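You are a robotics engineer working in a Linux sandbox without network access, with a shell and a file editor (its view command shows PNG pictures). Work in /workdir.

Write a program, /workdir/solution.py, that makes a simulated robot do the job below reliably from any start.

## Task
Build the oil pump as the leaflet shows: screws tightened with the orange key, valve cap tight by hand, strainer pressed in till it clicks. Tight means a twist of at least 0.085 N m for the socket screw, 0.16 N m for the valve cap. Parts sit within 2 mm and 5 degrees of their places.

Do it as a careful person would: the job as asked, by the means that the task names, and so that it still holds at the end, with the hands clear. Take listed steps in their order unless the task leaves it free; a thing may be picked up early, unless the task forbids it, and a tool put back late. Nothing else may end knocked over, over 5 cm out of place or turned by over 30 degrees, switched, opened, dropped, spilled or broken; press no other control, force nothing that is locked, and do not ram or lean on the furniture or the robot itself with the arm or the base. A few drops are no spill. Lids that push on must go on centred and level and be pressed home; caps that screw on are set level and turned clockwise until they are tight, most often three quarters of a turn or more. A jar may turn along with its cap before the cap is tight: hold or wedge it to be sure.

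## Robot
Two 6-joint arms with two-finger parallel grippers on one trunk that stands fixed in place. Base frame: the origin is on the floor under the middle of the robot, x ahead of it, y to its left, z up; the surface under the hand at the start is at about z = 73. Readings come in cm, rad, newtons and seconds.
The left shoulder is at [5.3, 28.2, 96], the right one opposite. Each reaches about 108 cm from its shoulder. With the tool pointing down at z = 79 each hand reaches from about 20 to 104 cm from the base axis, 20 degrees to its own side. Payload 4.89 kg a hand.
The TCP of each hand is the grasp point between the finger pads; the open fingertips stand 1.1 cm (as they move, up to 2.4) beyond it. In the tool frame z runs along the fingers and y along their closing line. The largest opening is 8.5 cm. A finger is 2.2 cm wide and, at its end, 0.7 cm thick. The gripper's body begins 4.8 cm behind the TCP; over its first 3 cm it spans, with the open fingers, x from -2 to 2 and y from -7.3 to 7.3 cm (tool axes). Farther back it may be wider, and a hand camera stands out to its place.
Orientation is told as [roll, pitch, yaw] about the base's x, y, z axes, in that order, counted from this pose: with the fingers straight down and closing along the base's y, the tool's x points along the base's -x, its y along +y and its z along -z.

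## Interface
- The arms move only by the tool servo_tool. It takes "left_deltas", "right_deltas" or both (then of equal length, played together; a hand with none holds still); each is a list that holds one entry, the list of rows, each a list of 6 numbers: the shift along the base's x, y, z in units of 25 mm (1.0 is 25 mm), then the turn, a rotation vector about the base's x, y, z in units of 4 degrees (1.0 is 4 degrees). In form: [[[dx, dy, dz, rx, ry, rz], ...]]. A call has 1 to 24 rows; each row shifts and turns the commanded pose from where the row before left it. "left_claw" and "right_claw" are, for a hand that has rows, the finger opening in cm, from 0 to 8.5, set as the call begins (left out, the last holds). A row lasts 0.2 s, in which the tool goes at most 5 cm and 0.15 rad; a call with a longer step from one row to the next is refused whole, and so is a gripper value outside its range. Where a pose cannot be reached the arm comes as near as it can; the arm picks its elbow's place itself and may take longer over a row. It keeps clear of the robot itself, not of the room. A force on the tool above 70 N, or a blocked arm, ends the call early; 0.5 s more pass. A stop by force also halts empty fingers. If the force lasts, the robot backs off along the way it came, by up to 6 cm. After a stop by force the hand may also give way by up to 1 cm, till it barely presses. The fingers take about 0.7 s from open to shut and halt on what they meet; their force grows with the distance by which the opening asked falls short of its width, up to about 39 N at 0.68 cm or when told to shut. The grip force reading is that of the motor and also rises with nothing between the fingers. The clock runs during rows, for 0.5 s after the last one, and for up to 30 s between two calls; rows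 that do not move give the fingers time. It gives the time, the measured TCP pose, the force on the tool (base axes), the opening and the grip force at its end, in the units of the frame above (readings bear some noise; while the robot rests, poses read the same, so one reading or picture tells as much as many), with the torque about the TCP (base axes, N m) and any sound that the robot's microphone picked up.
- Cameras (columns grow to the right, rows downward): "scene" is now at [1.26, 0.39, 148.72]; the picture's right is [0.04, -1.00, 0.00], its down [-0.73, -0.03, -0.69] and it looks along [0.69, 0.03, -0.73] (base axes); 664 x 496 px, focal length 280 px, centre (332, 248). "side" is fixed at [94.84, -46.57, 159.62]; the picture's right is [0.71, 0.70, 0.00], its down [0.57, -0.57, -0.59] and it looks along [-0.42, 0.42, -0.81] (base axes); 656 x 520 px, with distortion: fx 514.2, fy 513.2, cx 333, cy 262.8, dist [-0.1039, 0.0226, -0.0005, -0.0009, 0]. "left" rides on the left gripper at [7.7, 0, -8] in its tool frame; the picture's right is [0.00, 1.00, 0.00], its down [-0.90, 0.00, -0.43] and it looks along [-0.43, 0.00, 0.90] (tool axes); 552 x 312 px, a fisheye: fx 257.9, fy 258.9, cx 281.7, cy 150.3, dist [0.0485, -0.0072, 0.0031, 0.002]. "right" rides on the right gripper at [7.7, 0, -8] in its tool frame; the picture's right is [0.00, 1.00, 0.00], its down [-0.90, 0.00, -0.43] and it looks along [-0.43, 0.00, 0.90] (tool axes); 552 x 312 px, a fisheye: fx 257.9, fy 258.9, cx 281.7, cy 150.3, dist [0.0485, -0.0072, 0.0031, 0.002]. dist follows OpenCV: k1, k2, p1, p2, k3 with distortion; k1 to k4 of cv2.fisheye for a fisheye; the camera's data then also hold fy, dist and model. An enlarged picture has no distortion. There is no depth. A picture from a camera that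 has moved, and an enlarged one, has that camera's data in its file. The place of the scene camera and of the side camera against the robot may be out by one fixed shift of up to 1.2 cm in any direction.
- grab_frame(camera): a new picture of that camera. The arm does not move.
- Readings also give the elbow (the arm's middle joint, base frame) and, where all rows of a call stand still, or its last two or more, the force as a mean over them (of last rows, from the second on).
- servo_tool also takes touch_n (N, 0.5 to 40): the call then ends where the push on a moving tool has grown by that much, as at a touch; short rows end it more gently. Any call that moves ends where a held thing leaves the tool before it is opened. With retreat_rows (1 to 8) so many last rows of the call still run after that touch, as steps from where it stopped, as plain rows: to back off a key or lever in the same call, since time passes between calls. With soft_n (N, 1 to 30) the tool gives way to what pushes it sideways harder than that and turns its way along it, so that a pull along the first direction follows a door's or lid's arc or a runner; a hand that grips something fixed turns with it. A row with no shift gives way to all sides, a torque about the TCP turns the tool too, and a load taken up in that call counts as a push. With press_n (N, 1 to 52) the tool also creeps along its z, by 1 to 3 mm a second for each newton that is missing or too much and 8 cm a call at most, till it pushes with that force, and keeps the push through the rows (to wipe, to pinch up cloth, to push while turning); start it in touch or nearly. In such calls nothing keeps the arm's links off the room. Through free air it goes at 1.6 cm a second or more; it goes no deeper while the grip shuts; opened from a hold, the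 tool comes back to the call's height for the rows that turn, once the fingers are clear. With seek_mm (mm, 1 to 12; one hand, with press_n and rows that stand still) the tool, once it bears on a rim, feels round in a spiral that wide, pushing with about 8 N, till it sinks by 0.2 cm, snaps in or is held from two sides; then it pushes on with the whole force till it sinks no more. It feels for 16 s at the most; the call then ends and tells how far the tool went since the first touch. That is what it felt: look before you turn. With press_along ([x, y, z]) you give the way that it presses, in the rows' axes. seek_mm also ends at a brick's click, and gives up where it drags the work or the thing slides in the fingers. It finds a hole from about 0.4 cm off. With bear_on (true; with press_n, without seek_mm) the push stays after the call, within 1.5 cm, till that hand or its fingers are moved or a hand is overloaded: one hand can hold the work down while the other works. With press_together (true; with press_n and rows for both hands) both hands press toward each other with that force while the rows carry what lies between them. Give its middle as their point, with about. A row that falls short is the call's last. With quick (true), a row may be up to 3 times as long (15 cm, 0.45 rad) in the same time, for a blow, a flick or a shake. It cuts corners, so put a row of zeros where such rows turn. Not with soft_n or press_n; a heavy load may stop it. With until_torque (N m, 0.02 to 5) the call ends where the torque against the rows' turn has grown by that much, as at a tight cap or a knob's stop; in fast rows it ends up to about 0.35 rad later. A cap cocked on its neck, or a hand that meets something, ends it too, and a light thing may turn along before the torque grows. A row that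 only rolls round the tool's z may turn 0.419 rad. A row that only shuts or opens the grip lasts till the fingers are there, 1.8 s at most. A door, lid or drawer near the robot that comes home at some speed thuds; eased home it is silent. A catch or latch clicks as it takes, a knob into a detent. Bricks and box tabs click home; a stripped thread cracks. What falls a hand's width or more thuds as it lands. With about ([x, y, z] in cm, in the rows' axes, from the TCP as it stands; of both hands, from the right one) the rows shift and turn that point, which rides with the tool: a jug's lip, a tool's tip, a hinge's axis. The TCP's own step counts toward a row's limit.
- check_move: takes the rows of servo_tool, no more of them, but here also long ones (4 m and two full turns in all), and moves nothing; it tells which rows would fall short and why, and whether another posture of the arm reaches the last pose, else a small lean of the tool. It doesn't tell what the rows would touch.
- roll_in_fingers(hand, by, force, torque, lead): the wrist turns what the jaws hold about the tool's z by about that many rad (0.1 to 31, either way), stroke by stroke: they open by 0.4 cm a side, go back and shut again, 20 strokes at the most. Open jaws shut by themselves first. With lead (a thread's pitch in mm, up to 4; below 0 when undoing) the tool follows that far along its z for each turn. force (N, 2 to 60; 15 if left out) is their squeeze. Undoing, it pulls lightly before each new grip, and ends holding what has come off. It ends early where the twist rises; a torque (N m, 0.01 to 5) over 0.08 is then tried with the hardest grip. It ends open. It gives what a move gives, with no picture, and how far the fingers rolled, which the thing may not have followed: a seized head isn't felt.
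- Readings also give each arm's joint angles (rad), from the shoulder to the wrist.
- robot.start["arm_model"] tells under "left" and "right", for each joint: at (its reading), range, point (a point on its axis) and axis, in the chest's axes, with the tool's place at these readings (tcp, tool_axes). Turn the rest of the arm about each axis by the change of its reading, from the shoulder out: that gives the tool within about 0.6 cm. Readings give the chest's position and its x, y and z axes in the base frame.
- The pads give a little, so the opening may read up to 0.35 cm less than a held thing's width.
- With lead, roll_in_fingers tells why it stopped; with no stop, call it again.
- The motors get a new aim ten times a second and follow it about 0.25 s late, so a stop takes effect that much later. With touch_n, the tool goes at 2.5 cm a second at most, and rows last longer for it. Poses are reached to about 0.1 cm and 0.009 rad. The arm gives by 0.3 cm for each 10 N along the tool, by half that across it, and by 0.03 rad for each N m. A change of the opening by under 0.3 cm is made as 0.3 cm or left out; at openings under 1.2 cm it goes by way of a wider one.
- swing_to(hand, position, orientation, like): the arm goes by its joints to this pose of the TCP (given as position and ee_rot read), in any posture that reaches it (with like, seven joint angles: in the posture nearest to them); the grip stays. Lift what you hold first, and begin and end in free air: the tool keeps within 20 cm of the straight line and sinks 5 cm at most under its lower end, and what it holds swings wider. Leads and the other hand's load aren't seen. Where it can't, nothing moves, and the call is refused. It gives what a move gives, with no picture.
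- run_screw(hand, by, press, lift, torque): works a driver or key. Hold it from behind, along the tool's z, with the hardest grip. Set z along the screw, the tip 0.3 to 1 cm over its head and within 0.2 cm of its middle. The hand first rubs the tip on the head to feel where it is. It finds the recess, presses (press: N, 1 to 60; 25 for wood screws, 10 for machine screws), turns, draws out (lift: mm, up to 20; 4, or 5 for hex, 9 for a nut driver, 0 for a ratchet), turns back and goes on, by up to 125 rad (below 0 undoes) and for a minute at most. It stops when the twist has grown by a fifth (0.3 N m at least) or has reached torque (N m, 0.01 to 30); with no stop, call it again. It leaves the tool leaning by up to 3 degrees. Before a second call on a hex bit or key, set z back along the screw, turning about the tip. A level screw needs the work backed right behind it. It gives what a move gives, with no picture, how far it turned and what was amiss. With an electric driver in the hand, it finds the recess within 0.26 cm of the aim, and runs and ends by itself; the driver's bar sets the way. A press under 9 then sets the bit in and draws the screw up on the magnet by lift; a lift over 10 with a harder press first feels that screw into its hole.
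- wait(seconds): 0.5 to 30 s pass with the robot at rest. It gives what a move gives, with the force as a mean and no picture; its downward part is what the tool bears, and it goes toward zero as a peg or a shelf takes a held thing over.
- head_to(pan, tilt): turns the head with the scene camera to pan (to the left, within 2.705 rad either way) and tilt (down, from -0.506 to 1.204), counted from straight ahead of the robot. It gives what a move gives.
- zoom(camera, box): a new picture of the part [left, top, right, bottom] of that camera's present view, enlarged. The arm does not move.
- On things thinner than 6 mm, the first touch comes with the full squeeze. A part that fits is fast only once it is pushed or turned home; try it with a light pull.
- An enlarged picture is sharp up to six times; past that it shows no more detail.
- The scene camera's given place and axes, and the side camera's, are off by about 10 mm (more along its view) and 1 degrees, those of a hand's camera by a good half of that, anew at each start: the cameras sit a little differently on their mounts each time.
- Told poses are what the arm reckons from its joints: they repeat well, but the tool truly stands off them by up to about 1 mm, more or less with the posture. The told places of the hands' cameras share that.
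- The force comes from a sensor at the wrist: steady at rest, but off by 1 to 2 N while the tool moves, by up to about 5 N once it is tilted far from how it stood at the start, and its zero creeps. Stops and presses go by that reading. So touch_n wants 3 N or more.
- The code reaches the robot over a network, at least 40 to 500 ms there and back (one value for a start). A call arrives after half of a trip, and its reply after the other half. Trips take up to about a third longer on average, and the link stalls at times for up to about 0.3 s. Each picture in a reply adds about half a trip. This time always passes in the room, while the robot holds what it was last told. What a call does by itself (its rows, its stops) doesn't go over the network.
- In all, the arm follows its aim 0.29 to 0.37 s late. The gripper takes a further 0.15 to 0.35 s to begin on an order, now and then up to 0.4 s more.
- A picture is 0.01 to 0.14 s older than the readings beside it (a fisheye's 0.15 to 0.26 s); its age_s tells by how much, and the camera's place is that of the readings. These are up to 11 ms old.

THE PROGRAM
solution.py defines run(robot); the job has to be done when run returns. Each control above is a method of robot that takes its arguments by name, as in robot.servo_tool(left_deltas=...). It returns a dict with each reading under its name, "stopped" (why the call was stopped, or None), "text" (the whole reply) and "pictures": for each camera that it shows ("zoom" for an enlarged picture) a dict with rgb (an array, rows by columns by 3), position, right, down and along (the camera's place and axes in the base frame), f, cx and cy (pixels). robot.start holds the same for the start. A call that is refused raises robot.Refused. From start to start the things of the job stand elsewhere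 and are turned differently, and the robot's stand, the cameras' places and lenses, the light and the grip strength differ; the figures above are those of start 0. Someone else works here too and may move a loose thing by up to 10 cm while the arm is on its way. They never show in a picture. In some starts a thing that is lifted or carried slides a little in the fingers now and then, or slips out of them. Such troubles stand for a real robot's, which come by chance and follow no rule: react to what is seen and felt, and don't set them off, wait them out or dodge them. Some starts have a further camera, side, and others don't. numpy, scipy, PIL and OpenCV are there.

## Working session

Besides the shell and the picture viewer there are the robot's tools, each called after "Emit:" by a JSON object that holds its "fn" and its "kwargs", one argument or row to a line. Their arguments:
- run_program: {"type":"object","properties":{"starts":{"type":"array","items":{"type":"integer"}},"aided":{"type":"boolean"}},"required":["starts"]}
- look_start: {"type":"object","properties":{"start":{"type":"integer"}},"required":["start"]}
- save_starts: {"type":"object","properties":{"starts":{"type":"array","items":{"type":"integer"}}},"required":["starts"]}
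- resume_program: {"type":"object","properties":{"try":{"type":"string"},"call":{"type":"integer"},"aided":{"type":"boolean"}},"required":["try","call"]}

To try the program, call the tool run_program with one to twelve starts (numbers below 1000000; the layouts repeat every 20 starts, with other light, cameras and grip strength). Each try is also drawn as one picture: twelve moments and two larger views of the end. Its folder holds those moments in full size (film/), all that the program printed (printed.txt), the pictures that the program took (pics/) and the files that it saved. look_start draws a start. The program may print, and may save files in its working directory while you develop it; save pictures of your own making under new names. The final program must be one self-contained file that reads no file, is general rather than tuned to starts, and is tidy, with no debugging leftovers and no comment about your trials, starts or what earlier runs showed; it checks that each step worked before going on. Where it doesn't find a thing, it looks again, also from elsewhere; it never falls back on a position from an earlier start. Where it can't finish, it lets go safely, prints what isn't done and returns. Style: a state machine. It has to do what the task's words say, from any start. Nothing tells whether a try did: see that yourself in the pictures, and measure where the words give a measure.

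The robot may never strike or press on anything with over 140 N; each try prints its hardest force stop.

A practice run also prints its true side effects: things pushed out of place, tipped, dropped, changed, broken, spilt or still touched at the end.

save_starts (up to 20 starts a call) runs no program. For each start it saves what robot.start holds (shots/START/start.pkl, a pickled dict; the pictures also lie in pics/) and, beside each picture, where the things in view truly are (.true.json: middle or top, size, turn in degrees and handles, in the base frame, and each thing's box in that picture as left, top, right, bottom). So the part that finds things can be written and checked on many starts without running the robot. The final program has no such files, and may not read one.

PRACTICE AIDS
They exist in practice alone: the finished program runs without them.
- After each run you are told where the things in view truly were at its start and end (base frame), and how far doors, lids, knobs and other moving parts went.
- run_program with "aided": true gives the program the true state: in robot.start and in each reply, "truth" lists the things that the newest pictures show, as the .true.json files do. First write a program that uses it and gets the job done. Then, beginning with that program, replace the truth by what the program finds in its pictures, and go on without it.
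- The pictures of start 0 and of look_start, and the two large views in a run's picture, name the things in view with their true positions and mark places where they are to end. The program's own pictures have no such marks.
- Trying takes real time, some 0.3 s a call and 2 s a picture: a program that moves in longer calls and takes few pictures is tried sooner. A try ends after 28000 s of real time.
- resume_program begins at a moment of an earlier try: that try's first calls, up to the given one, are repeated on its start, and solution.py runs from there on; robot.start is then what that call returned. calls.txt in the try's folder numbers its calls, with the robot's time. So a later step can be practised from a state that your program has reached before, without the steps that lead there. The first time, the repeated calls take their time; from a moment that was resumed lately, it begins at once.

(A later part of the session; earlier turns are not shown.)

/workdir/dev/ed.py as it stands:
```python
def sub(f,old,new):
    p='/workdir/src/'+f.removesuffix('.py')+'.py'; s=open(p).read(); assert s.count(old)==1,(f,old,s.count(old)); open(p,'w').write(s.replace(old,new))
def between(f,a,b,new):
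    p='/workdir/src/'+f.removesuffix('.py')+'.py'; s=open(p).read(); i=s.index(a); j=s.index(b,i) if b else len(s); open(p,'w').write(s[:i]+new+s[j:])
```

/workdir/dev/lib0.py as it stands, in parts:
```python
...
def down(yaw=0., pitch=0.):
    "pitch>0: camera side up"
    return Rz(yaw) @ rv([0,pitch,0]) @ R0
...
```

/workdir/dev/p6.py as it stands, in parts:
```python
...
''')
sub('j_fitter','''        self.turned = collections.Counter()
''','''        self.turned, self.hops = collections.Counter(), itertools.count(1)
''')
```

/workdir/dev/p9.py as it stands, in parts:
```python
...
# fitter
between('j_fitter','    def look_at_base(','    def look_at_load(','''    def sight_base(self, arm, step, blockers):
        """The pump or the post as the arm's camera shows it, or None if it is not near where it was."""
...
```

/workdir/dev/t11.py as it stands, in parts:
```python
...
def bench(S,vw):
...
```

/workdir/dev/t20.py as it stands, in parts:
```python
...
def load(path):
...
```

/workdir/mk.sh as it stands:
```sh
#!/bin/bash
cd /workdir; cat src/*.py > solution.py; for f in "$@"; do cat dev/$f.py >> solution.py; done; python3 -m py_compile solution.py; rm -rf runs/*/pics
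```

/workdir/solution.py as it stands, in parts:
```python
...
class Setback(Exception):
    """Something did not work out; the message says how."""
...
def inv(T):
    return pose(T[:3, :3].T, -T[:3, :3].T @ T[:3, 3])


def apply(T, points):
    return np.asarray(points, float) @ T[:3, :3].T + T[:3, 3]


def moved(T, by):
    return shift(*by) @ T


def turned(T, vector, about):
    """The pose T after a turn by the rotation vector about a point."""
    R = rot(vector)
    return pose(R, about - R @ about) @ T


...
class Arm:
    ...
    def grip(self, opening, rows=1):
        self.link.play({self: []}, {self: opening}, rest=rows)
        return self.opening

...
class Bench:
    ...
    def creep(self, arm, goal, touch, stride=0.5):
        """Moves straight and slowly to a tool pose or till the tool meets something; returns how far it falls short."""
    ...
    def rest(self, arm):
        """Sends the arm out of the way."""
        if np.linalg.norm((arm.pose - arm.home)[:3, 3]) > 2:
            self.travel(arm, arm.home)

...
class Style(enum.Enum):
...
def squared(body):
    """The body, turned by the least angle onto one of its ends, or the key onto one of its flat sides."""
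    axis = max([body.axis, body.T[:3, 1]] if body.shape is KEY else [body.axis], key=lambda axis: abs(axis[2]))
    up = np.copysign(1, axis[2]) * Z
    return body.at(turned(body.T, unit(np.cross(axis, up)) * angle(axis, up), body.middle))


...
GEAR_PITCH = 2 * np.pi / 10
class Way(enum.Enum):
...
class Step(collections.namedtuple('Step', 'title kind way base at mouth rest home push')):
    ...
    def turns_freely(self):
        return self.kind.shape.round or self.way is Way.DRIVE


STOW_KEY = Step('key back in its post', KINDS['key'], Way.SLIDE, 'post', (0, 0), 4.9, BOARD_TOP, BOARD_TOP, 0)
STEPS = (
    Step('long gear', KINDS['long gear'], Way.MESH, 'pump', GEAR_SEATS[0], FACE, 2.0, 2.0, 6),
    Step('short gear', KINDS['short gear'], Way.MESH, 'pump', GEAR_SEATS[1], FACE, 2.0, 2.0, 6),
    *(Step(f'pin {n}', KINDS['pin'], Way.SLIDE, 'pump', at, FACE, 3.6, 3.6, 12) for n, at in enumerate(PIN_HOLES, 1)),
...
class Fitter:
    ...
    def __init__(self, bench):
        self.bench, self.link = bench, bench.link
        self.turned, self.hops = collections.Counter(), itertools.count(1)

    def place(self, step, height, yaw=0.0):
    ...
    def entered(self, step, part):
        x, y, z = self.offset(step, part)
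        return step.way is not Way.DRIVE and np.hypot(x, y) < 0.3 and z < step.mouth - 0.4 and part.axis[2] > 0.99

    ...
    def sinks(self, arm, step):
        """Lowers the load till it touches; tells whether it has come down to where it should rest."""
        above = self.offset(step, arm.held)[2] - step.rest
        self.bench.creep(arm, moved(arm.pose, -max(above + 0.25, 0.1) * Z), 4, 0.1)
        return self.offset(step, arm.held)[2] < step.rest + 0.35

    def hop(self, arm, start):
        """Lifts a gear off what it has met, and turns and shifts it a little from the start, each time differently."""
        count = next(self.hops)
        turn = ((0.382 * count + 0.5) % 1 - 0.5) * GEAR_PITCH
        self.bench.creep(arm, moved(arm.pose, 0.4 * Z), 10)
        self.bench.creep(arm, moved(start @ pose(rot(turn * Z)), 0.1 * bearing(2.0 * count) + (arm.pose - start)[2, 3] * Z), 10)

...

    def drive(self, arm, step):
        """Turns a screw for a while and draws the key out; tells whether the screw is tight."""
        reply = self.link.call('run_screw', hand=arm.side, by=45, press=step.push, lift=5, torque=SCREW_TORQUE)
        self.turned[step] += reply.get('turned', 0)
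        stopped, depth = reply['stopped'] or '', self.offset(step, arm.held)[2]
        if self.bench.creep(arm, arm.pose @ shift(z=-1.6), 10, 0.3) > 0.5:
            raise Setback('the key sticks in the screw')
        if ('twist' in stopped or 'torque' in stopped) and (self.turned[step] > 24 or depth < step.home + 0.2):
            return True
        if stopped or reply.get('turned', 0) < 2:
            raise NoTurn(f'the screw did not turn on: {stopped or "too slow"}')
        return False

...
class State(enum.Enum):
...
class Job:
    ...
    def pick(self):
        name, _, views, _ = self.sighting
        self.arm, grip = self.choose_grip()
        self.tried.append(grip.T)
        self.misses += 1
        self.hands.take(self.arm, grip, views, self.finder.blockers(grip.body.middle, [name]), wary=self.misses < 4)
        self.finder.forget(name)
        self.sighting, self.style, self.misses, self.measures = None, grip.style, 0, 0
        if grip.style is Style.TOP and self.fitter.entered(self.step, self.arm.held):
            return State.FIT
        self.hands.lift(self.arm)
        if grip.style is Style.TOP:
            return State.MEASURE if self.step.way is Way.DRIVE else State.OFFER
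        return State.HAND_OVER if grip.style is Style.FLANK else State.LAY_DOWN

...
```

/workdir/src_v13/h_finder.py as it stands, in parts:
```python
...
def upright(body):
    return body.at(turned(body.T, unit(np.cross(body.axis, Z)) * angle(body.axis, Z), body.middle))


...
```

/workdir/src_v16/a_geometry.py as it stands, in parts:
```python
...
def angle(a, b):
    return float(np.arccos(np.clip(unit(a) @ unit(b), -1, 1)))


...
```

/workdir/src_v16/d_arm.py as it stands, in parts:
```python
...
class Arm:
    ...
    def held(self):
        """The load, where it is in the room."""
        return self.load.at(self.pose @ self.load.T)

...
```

```bash
cd /workdir; cat src/e_search.py; sed -n 1,50p src/g_grips.py
```

```text
# -------------------------------------------------------------------- search

class Patch:
    """The part of a view around a point, resampled so that a shape has a standard size in it."""

    def __init__(self, view, shape, centre, span):
        self.shape, self.eye, self.scale = shape, view.eye, 26 / shape.reach
        self.axes, self.far = frame(centre - view.eye), np.linalg.norm(centre - view.eye)
        self.span = int(span * self.scale) + 1
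        self.half = self.span + 42
        line = np.arange(-self.half, self.half + 1) / self.scale
        pixels = view.project(centre + grid(line, line) @ self.axes[:, :2].T)
        blur = max(0.3, 0.6 * np.linalg.norm(pixels[self.half, self.half] - pixels[self.half, self.half + 1]))
        clear = view.within(pixels) & (view.sample(view.silhouette(filter(None, [view.hand])), pixels) == 0)
        self.shown = clear[self.half - 20:self.half + 21, self.half - 20:self.half + 21].mean()

        tones = cv2.GaussianBlur(view.sample(cv2.GaussianBlur(view.tones, (0, 0), blur), pixels), (0, 0), 0.8)
        down, right = np.gradient(tones, axis=(0, 1))
        power = (down ** 2 + right ** 2).sum(2) + 0.009 ** 2
        maps = {'straight': (down ** 2 - right ** 2).sum(2) / power, 'slanted': 2 * (down * right).sum(2) / power}
        maps.update({s.stuff: view.sample(view.likeness(s.stuff), pixels) for s in shape.solids})
        size = 2 * self.span + 1
        self.windows = {name: sliding_window_view(cv2.GaussianBlur(np.float32(image * clear), (0, 0), 0.7), (size, size))
                        for name, image in maps.items()}

    def place(self, points):
        c = (points - self.eye) @ self.axes
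        return c[..., :2] / c[..., 2:] * self.far * self.scale

    def gather(self, name, points):
        index = np.clip(self.place(points).round().astype(int) + 42, 0, 84)
        return self.windows[name][index[:, 0], index[:, 1]]

    def scores(self, axes, middle):
        """How well the shape, turned so, matches at each shift in the picture."""
        if self.shape.round:
            axes = frame(axes[:, 2], self.eye - middle)
        T = pose(axes, middle - axes @ self.shape.middle)
        (points, tangents), patches = self.shape.look((self.eye - middle) @ axes)
        points, tangents = apply(T, points[::2]), tangents[::2] @ axes.T
        along = self.place(points + 0.01 * tangents) - self.place(points)
        weights = np.linalg.norm(along, axis=1)
        a, b = (along / (weights[:, None] + 1e-9)).T
        edges = (np.tensordot(weights * (b * b - a * a), self.gather('straight', points), 1)
                 - np.tensordot(weights * 2 * a * b, self.gather('slanted', points), 1)) / weights.sum()
        colour = 0.0
        for side, weight in ((0, 1.0), (1, -0.8)):
            samples = [self.gather(name, apply(T, patch[side][::2])) for name, patch in patches.items()]
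            colour = colour + weight * np.concatenate(samples).mean(0)
        return edges + 0.6 * colour


def attitudes(shape, odd=False):
    """The ways in which a part usually lies, or the odd ones in which it may have come to rest."""
    if shape.round:
        tilts = np.radians([0, 14, 28, 45, 63, 78, 90, 104, 122, 145, 180])
        return [frame(bearing(a, tilt)) for tilt in tilts for a in spread(0, 2 * np.pi, 0.25 / max(np.sin(tilt), 0.01))]
    leans = [(tilt, 0) for tilt in (0, 30, 60, 90, 120, 180)]
    if odd:
        leans = itertools.product((22, 46, 68, 95, 158), range(30, 180 if shape is KEY else 360, 30))
    return [rot(a * Z) @ rot(np.radians(tilt) * X) @ rot(np.radians(roll) * Z)
            for tilt, roll in leans for a in spread(0, 2 * np.pi, 0.2)]


def scan(shape, views, centre, span, ground, odd=False, keep=4):
    """Tries a shape in all attitudes near a point, on the ground or on something low; returns the best bodies."""
    patches = [Patch(view, shape, centre, 1.3 * span + 0.4) for view in views if view.within(view.project(centre))]
    patches = [patch for patch in patches if patch.shown > 0.6]
    if not patches:
        return []
    stride = max(0.06 * shape.reach, span / 9)
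    line = np.arange(-int(span / stride), int(span / stride) + 1) * stride
    rises = np.arange(0, 1.8, stride)
    hull, lookups, found = shape.surface(0.5) - shape.middle, {}, []
    for axes in attitudes(shape, odd):
        lift = round((ground - (hull @ axes[2]).min() - centre[2]) / stride)
        if lift not in lookups:
            places = centre + grid(line, line, rises + lift * stride).reshape(-1, 3)
            lookups[lift] = places, [p.place(places).round().astype(int) + p.span + 1 for p in patches]
        places, indices = lookups[lift]
        total = sum(np.pad(patch.scores(axes, centre), 1)[tuple(np.clip(index, 0, 2 * patch.span + 2).T)]
                    for patch, index in zip(patches, indices)) / len(patches)
        found.append((float(total.max()), Body(shape, pose(axes, places[total.argmax()] - axes @ shape.middle))))
    best = []
    for _, body in sorted(found, key=lambda pair: -pair[0]):
        if len(best) < keep and all((angle(body.axis, other.axis) if shape.round else turn_between(body.T, other.T)) > 0.5
                                    for other in best):
            best.append(body)
    return best


def colour_match(body, views, blockers=()):
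    """How far the pictures show the body's colours within its outline and other ones around it."""
    sums, counts = np.zeros(2), np.zeros(2)
    for view in views:
        axes = frame(body.axis, view.eye - body.middle) if body.shape.round else body.T[:3, :3]
        T = pose(axes, body.T[:3, 3])
        for stuff, sides in body.shape.look((view.eye - body.middle) @ axes)[1].items():
            for side, points in enumerate(sides):
                points = apply(T, points)
                points = points[view.shows(points, blockers)]
                if len(points):
                    sums[side] += view.sample(view.likeness(stuff), view.project(points)[None]).sum()
                    counts[side] += len(points)
    return float(sums / np.maximum(counts, 1) @ (1, -0.8))


def best_fit(guesses, views, slack, blockers=(), **freedom):
    """Fits each guess; returns the evidence of edges and colours for the best one, and that body."""
    found = [(0.0, None)]
    for guess in guesses:
        body, edges = fit(guess, views, slack, blockers, **freedom)
        on_its_head = body.axis[2] < -0.8
        found.append((edges + 0.5 * colour_match(body, views, blockers) - 0.06 * on_its_head, body))
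    return max(found, key=lambda pair: pair[0])


def bore_down(cap, views):
    """The cap, turned end for end if the pictures show its bore at the other end."""
    def bore(body):
        points, tangents = CAP.marks[0]
        votes = 0.0
        for view in views:
            if angle(view.eye - body.middle, -body.axis) < 1.3:
                offsets, weights, _ = view.edge_offsets(apply(body.T, points), tangents @ body.T[:3, :3].T, 0.15)
                votes += np.mean(weights * np.exp(-(offsets / 0.12) ** 2)) - 0.35
        return votes

    return max((cap, cap.at(cap.T @ turned(pose(), np.pi * X, CAP.middle))), key=bore)


def recognise(shape, views, centre, span, ground, blockers=(), hunches=()):
    """The best fitting pose of a shape near a point, as (evidence, body)."""
    slack = 0.13 * shape.reach
    evidence, body = best_fit([*hunches, *scan(shape, views, centre, span, ground)], views, slack, blockers)
    if body and not shape.round and evidence < 0.9:
        evidence, body = best_fit([body, *scan(shape, views, centre, span, ground, odd=True, keep=6)], views, slack, blockers)
    if body and shape is CAP:
        evidence, body = best_fit([bore_down(body, views)], views, slack, blockers)
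    return evidence, body


def blobs(views, stuff, radius, table, known, count):
    """The places on the table where the pictures most agree on a spot of this stuff and size."""
    eye, ground = np.mean([view.eye for view in views], 0), table.high[2]
    low, high = np.maximum(eye - 42, table.low), np.minimum(eye + 42, table.high)
    level = grid(np.arange(low[0], high[0], 0.3), np.arange(low[1], high[1], 0.3), [ground])[:, :, 0]
    spots = []
    for view in views:
        clear = 1 - view.silhouette([*known, *filter(None, [view.hand])])
        size = 0.75 * radius * np.mean(view.f) / (view.eye[2] - ground)
        down, right = np.gradient(cv2.GaussianBlur(view.likeness(stuff) * clear, (0, 0), size))
        (a, b), (_, c) = np.gradient(down), np.gradient(right)
        spots.append((size ** 2 * np.sqrt(np.maximum(a * c - b * b, 0)) * (a < 0), clear))
    heats = []
    rises = np.arange(0.4, 1.5 + 2 * radius, 0.7)
    for rise in rises:
        total, seen = 0.0, 0.0
        for view, (spot, clear) in zip(views, spots):
            pixels = view.project(level + rise * Z)
            shown = view.within(pixels, 6) * view.sample(clear, pixels)
            total, seen = total + shown * np.sqrt(np.maximum(view.sample(spot, pixels), 0)), seen + shown
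        heats.append(total / np.maximum(seen + 0.2, 1.6))
    heat = np.max(heats, 0)
    peaks = np.argwhere((heat == ndimage.maximum_filter(heat, int(2 * (radius + 0.6) / 0.3))) & (heat > 0.1))
    peaks = sorted(map(tuple, peaks), key=lambda peak: -heat[peak])[:count]
    return [level[peak] + rises[np.argmax([h[peak] for h in heats])] * Z for peak in peaks]


def mat_colour(view, ground):
    """The mat's colour in this camera, taken where it does not gleam."""
    pixels = view.project(grid(np.arange(36.0, 85), np.arange(-45.0, 50), [ground])[:, :, 0])
    logs = np.log(view.sample(cv2.GaussianBlur(view.rgb, (0, 0), 1), pixels)[view.within(pixels)] + 3.0)
    red, green, blue = logs.T
    logs = logs[(green > red) & (green > blue) & (2 * green - red - blue < 0.5)]
    return np.exp(np.median(logs[logs[:, 1] < np.median(logs[:, 1])], 0))


class Plan:
    """The pictures laid on a level plane."""
    STEP = 0.4

    def __init__(self, views, height):
        self.places = grid(np.arange(15, 115, self.STEP), np.arange(-85, 90, self.STEP), [height])[:, :, 0]
        self.layers = []
        for view in views:
            pixels = view.project(self.places)
            shown = view.within(pixels, 8) & (view.sample(view.silhouette([view.hand]), pixels) == 0)
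            self.layers.append((view, pixels, shown / np.linalg.norm(self.places - view.eye, axis=-1) ** 4))

    def share(self, stuff):
        total = sum(weight * view.sample(view.likeness(stuff), pixels) for view, pixels, weight in self.layers)
        return np.float32(total / (sum(weight for _, _, weight in self.layers) + 1e-15))

    def slab(self, image, shape, yaws, ground):
        """Lays the shape's first block where the image is brightest under it and darkest around it."""
        block = shape.solids[0]
        line = np.arange(-50, 51) * self.STEP
        found = []
        for yaw in yaws:
            gap = block.distance(grid(line, line, [block.high[2]])[:, :, 0] @ rot(yaw * Z))
            inside, around = gap < 1e-6, (gap > 0.4) & (gap < 2)
            heat = cv2.filter2D(image, -1, np.float32(inside / inside.sum() - 0.6 * around / around.sum()))
            x, y, _ = self.places[np.unravel_index(heat.argmax(), heat.shape)]
            found.append((float(heat.max()), Body(shape, pose(rot(yaw * Z), (x, y, ground)))))
        return max(found, key=lambda pair: pair[0])


# --------------------------------------------------------------------- grips

class Kind:
    """A kind of part.

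    count: how many there are. sure: the evidence from which it counts as seen.
    blob: the stuff and radius by which it shows from afar, and how far its middle may be from there.
    top: the width, and the height of the fingertips on it, for a grip along its axis.
    flank: the width, the lower and upper end of the stretch, and its distance from the axis, for a grip
    from the side that leaves the top to the other hand. twin: a turn after which it looks the same.
    """

    def __init__(self, name, shape, count, sure, blob, top, flank, twin=None):
        self.name, self.shape, self.count, self.sure = name, shape, count, sure
        self.blob, self.top, self.flank, self.twin = blob, top, flank, twin

    def twins(self, body):
        if self.twin is None:
            return [body]
        return [body, body.at(body.T @ turned(pose(), np.pi * self.twin, self.shape.middle))]


KINDS = {kind.name: kind for kind in (
    Kind('long gear', LONG_GEAR, 1, 0.6, ('grey', 1.6, 1.9), (1.2, 4.2), (3.4, 1.1, 2.9, 0)),
    Kind('short gear', SHORT_GEAR, 1, 0.56, ('grey', 1.6, 1.6), (1.2, 2.85), (3.4, 1.1, 2.45, 0)),
    Kind('plunger', PLUNGER, 1, 0.6, ('steel', 0.6, 1.4), (0.6, 3.35), (1.2, 0.1, 1.8, 0)),
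    Kind('spring', SPRING, 1, 0.8, ('red', 0.7, 1.1), (1.06, 2.1), (1.06, 0.0, 1.8, 0), twin=X),
    Kind('cap', CAP, 1, 0.7, ('brass', 1.5, 1.3), (3.0, 1.3), (3.0, 0.0, 1.05, 0)),
    Kind('strainer', STRAINER, 1, 0.54, ('grey', 1.9, 1.7), (4.2, 2.65), (2.0, 1.2, 2.25, 0)),
    Kind('cover', COVER, 1, 0.75, ('green', 3.2, 2.5), (5.6, 0.12), (5.6, 0.0, 1.0, 2.5)),
    Kind('pin', PIN, 2, 0.72, ('brass', 0.55, 0.85), (0.8, 1.5), (0.8, 0.1, 1.2, 0), twin=X),
    Kind('screw', SCREW, 3, 0.65, ('black', 0.55, 0.8), (1.0, 1.36), (0.58, 0.08, 1.1, 0)),
    Kind('key', KEY, 1, 0.75, ('orange', 1.5, 5.2), (1.6, 7.4), (0.54, 4.2, 6.8, 0), twin=Z))}
LOOKALIKES = {'long gear': 'short gear', 'short gear': 'long gear'}


class Style(enum.Enum):
    TOP = 'along its axis, fit for setting it in'
    FLANK = 'from the side, fit for handing it over'
    ROUGH = 'anyhow, fit only for laying it elsewhere'


class Grip(collections.namedtuple('Grip', 'style body G width opening worth deeper', defaults=(0, 0))):
    """A way to take a body.

    G is the tool's pose in the body's frame, and opening the width to come with. The fingertips go on
    by deeper if the surface under the body lets them.
    """
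```

```bash
cd /workdir; ls v pics | head -40; ls runs/002_start0 | head; sed -n 50,160p src/g_grips.py
```

```text
pics:

v:
a.png
b.png
c.png
lefts.png
scenes.png
calls.txt
film
film.png
full_l.png
lb.png
lb_l.png
leaf.png
leaf_a.png
leaf_b.png
leaf_c.png
    """

    @property
    def T(self):
        return self.body.T @ self.G

    def flipped(self):
        return self._replace(G=self.G @ np.diag([-1.0, -1.0, 1.0, 1.0]))


def pinch(width, point, ahead, closing, depth=0.0, across=0.0):
    """The tool pose at which a point lies between the pads, so deep behind their ends and so far off their middle."""
    axes = np.column_stack([np.cross(closing, ahead), closing, ahead])
    return pose(axes, point - axes @ (across, 0, fingertip(width) - depth))


def sideways(slant, roll):
    """The ways ahead and of closing for a hand that comes at an upright axis from the side."""
    return -bearing(roll, np.pi - slant), bearing(roll - np.pi / 2)


def top_grips(kind, body):
    width, tips = kind.top
    if body.axis[2] > 0.4:
        spins = spread(0, np.pi, 0.17) if kind.shape.round else [np.pi / 2]
        asides = (0, -1.7, 1.7) if kind.shape is COVER else [0]
        for spin, aside, short in itertools.product(spins, asides, (0, 0.15, 0.3)):
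            G = pinch(width, np.array([aside, 0, tips + short]), -Z, bearing(spin))
            yield G, width, -3 * short - 0.3 * abs(aside), 0


def flank_grips(kind, body):
    width, low, limit, aside = kind.flank
    least_depth, full_depth = (0.4, 1.2) if kind.shape is KEY else (0, 0.7)
    up = body.T[2, :3]
    rolls = (0, np.pi) if aside else np.arctan2(up[1], up[0]) + np.linspace(0, 2 * np.pi, 28, endpoint=False)
    for slant, depth in itertools.product(np.radians([90, 101, 112, 78, 62, 45]), (1.0, 0.6, 0.44, 0.32, 0.22)):
        height = limit - depth * (np.cos(slant) + np.sin(slant)) + min(0, (1.3 + depth) * np.cos(slant))
        G = pinch(width, np.array([aside, 0, height]), *sideways(slant, 0), depth, depth - PAD_HALF_WIDTH)
        line = apply(inv(G), grid([aside], [0], spread(low, limit, 0.05))[0, 0])
        held = 0.05 * np.sum((np.abs(line[:, 0]) < PAD_HALF_WIDTH - 0.05) & (line[:, 2] < fingertip(width) - 0.1))
        worth = min(held, 1) + 1.5 * min(depth, 0.3 + 0.2 * width) - 0.6 * abs(slant - np.pi / 2)
        for roll in rolls:
            rolled = pose(rot(roll * Z)) @ G
            lean = angle(rolled[:3, 2], -up)
            if held > 0.4 and lean < 1.15 and depth > least_depth:
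                yield rolled, width, worth - 0.3 * lean, max(full_depth - depth, 0) * (slant > 1.3)


def rough_grips(kind, body):
    spots = [(x, 0, 9.4) for x in (-2.4, 2.4)] if kind.shape is KEY else [kind.shape.middle]
    flat = np.arctan2(body.axis[1], body.axis[0]) if kind.shape.round else heading(body.T)
    for spot, turn in itertools.product(apply(body.T, spots), np.linspace(0, np.pi, 12, endpoint=False)):
        closing, points = bearing(flat + turn), apply(body.T, kind.shape.surface(0.2)) - spot
        between = points[np.abs(points @ np.cross(closing, Z)) < PAD_HALF_WIDTH + 0.9] @ closing
        low, high = between.min(), between.max()
        if high - low < FULL_OPEN - 1.2:
            for lean, depth, across in itertools.product((0, -0.3, 0.3, -0.6, 0.6, -0.85, 0.85), (0.8, 0.45, 0.3, 0.15),
                                                         (0, -0.5, 0.5, -0.85, 0.85)):
                T = pinch(high - low, spot + closing * (low + high) / 2, rot(lean * closing) @ -Z, closing, depth, across)
                askew = abs(np.sin(2 * turn)) + 0.3 * abs(np.cos(turn))
                worth = 2 * min(depth, 0.5) - 0.5 * abs(across) - 0.3 * abs(lean) - 0.6 * askew
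                yield inv(body.T) @ T, high - low, worth, max(0.6 - depth, 0)


def ranked_grips(bench, arm, name, kind, style, clutter, tried):
    """The grips of one style for which the fingertips have room, the best first."""
    source = {Style.TOP: top_grips, Style.FLANK: flank_grips, Style.ROUGH: rough_grips}[style]
    grips = [Grip(style, body, G, width, width + play, worth - cost, deeper)
             for body in kind.twins(bench.things[name]) for G, width, worth, deeper in source(kind, body)
             for play, cost in ((1.2, 0), (0.6, 0.3))]

    def ends(opening, back=0.0):
        return np.array([apply(grip.T, finger_ends(round(opening(grip), 2)) - back * Z) for grip in grips])

    def room(opening, back=0.0):
        return bench.clearance(ends(opening, back), [name], 1.0).min(1)

    for test in (lambda: room(lambda grip: grip.width) - 0.02,
                 lambda: room(lambda grip: grip.opening) - 0.02,
                 lambda: bench.things[name].distance(ends(lambda grip: grip.width + 0.25)).min(1)):
        grips = grips and list(itertools.compress(grips, test() > 0))
    if not grips:
        return []
    scores = (3 * np.minimum(room(lambda grip: grip.opening, 0.25), 0.3)
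              + 1.5 * np.minimum(room(lambda grip: grip.opening, 0.6), 0.6))
    for index, grip in enumerate(grips):
        T = grip.T
        x, y, z = apply(inv(T), clutter).T
        caught = (np.abs(x) < PAD_HALF_WIDTH + 0.1) & (np.abs(y) < grip.opening / 2 + 0.8) & (z < fingertip(grip.width) + 0.25)
        repeats = sum(abs(T[:3, 1] @ other[:3, 1]) > 0.99 and T[:3, 2] @ other[:3, 2] > 0.99 for other in tried)
        scores[index] += grip.worth - min(0.1 * caught.sum(), 1.5) - 0.7 * repeats - 0.1 * abs(np.sin(arm.spin(T)))
    return [grips[index] for index in np.argsort(-scores)]


def feasible(bench, arm, name, grip, destination=None):
    """Whether the whole arm has room for a grip, and for bringing the part to its destination with it."""
    def room(back, opening):
        return bench.room(arm, grip.T @ shift(z=-back), opening, [name], alone=True)

    points, radii = hand_balls(round(grip.width + 0.25, 1))
    return (room(0, grip.opening) > 0 and room(0, grip.width) > 0 and room(1.5, grip.opening) > 0.1
            and bench.room(arm, grip.T @ shift(z=-STANDOFF), grip.opening, alone=True) > 0.1
            and bench.room_between(arm, grip.T @ shift(z=-STANDOFF), bench.other(arm).home, grip.opening) > 2
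            and (grip.body.distance(apply(grip.T, points)) - radii).min() > -0.05
            and (destination is None or bench.room(arm, destination @ grip.G, grip.opening, alone=True) > -0.3))
```

View /workdir/runs/002_start0/leaf.png

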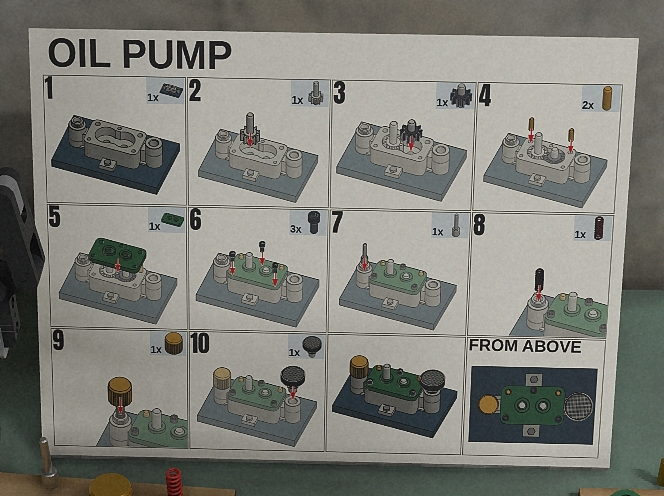

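```bash
cd /workdir/dev; cat ed.py; cat > p10.py <<'E'
from ed import *
between('j_fitter',"    def hop(self, arm, start):","    def drive(self, arm, step):",'''    def hop(self, arm, start, share):
        """Lifts a gear off the teeth that it has met, and turns it from the start by a share of a tooth."""
        self.bench.creep(arm, moved(arm.pose, 0.4 * Z), 10)
        T = turned(start, share * GEAR_PITCH * Z, apply(start, arm.load.middle))
        self.bench.creep(arm, moved(T, (arm.pose - start)[2, 3] * Z), 10)

    def straighten(self, arm):
        """Eases a load that sits cocked in its place, and sets it upright."""
        self.bench.creep(arm, moved(squared(arm.held).T @ inv(arm.load.T), 0.25 * Z), 10)

    def lower(self, arm, step):
        """Lowers the load into its place, feeling for the way in."""
        shares = (0.33, -0.33, 0.17, -0.17, 0.5) if step.way is Way.MESH else ()
        remedies = [functools.partial(self.hop, arm, arm.pose, share) for share in shares]
        for remedy in remedies + [functools.partial(self.seek, arm)] * 2:
            if self.sinks(arm, step):
                return
            remedy()
        if not self.sinks(arm, step):
            raise Setback('the part does not go in')

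''')
sub('j_fitter','''        """Lowers the load till it touches; tells whether it has come down to where it should rest."""''','''        """Lowers the load till it touches; tells whether it has come far enough down."""''')
sub('j_fitter',"< step.rest + 0.35","< step.rest + step.leeway")
sub('j_fitter','''        return self.kind.shape.round or self.way is Way.DRIVE
''','''        return self.kind.shape.round or self.way is Way.DRIVE

    @property
    def leeway(self):
        """How far over its rest a lowered part may stay: a gear whose teeth are in, or the key, settles by itself."""
        return 1.15 if self.way is Way.MESH or self.base == 'post' else 0.35
''')
sub('j_fitter',"        self.turned, self.hops = collections.Counter(), itertools.count(1)\n","        self.turned = collections.Counter()\n")
sub('k_job','''        if grip.style is Style.TOP and self.fitter.entered(self.step, self.arm.held):
            return State.FIT
''','''        afresh = self.step.way is Way.MESH and len(self.tried) % 3 == 0
        if grip.style is Style.TOP and self.fitter.entered(self.step, self.arm.held) and not afresh:
            self.fitter.straighten(self.arm)
            return State.FIT
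''')
E
python3 p10.py; cd ..; ./mk.sh; sed -n '/def sinks/,/def drive/p' solution.py
```

```text
def sub(f,old,new):
    p='/workdir/src/'+f.removesuffix('.py')+'.py'; s=open(p).read(); assert s.count(old)==1,(f,old,s.count(old)); open(p,'w').write(s.replace(old,new))
def between(f,a,b,new):
    p='/workdir/src/'+f.removesuffix('.py')+'.py'; s=open(p).read(); i=s.index(a); j=s.index(b,i) if b else len(s); open(p,'w').write(s[:i]+new+s[j:])
    def sinks(self, arm, step):
        """Lowers the load till it touches; tells whether it has come far enough down."""
        above = self.offset(step, arm.held)[2] - step.rest
        self.bench.creep(arm, moved(arm.pose, -max(above + 0.25, 0.1) * Z), 4, 0.1)
        return self.offset(step, arm.held)[2] < step.rest + step.leeway

    def hop(self, arm, start, share):
        """Lifts a gear off the teeth that it has met, and turns it from the start by a share of a tooth."""
        self.bench.creep(arm, moved(arm.pose, 0.4 * Z), 10)
        T = turned(start, share * GEAR_PITCH * Z, apply(start, arm.load.middle))
        self.bench.creep(arm, moved(T, (arm.pose - start)[2, 3] * Z), 10)

    def straighten(self, arm):
        """Eases a load that sits cocked in its place, and sets it upright."""
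        self.bench.creep(arm, moved(squared(arm.held).T @ inv(arm.load.T), 0.25 * Z), 10)

    def lower(self, arm, step):
        """Lowers the load into its place, feeling for the way in."""
        shares = (0.33, -0.33, 0.17, -0.17, 0.5) if step.way is Way.MESH else ()
        remedies = [functools.partial(self.hop, arm, arm.pose, share) for share in shares]
        for remedy in remedies + [functools.partial(self.seek, arm)] * 2:
            if self.sinks(arm, step):
                return
            remedy()
        if not self.sinks(arm, step):
            raise Setback('the part does not go in')

    def drive(self, arm, step):
```

```bash
cd /workdir/dev; python3 - <<'E'
from ed import *
sub('j_fitter','''        self.bench.creep(arm, moved(squared(arm.held).T @ inv(arm.load.T), 0.25 * Z), 10)
''','''        if angle(arm.held.axis, Z) > 0.04:
            self.bench.creep(arm, moved(squared(arm.held).T @ inv(arm.load.T), 0.25 * Z), 10)
''')
E
echo "_UNTIL[0]='pin 1'" > until.py; cd ..; ./mk.sh tail_log until
```

```text
(no output)
```

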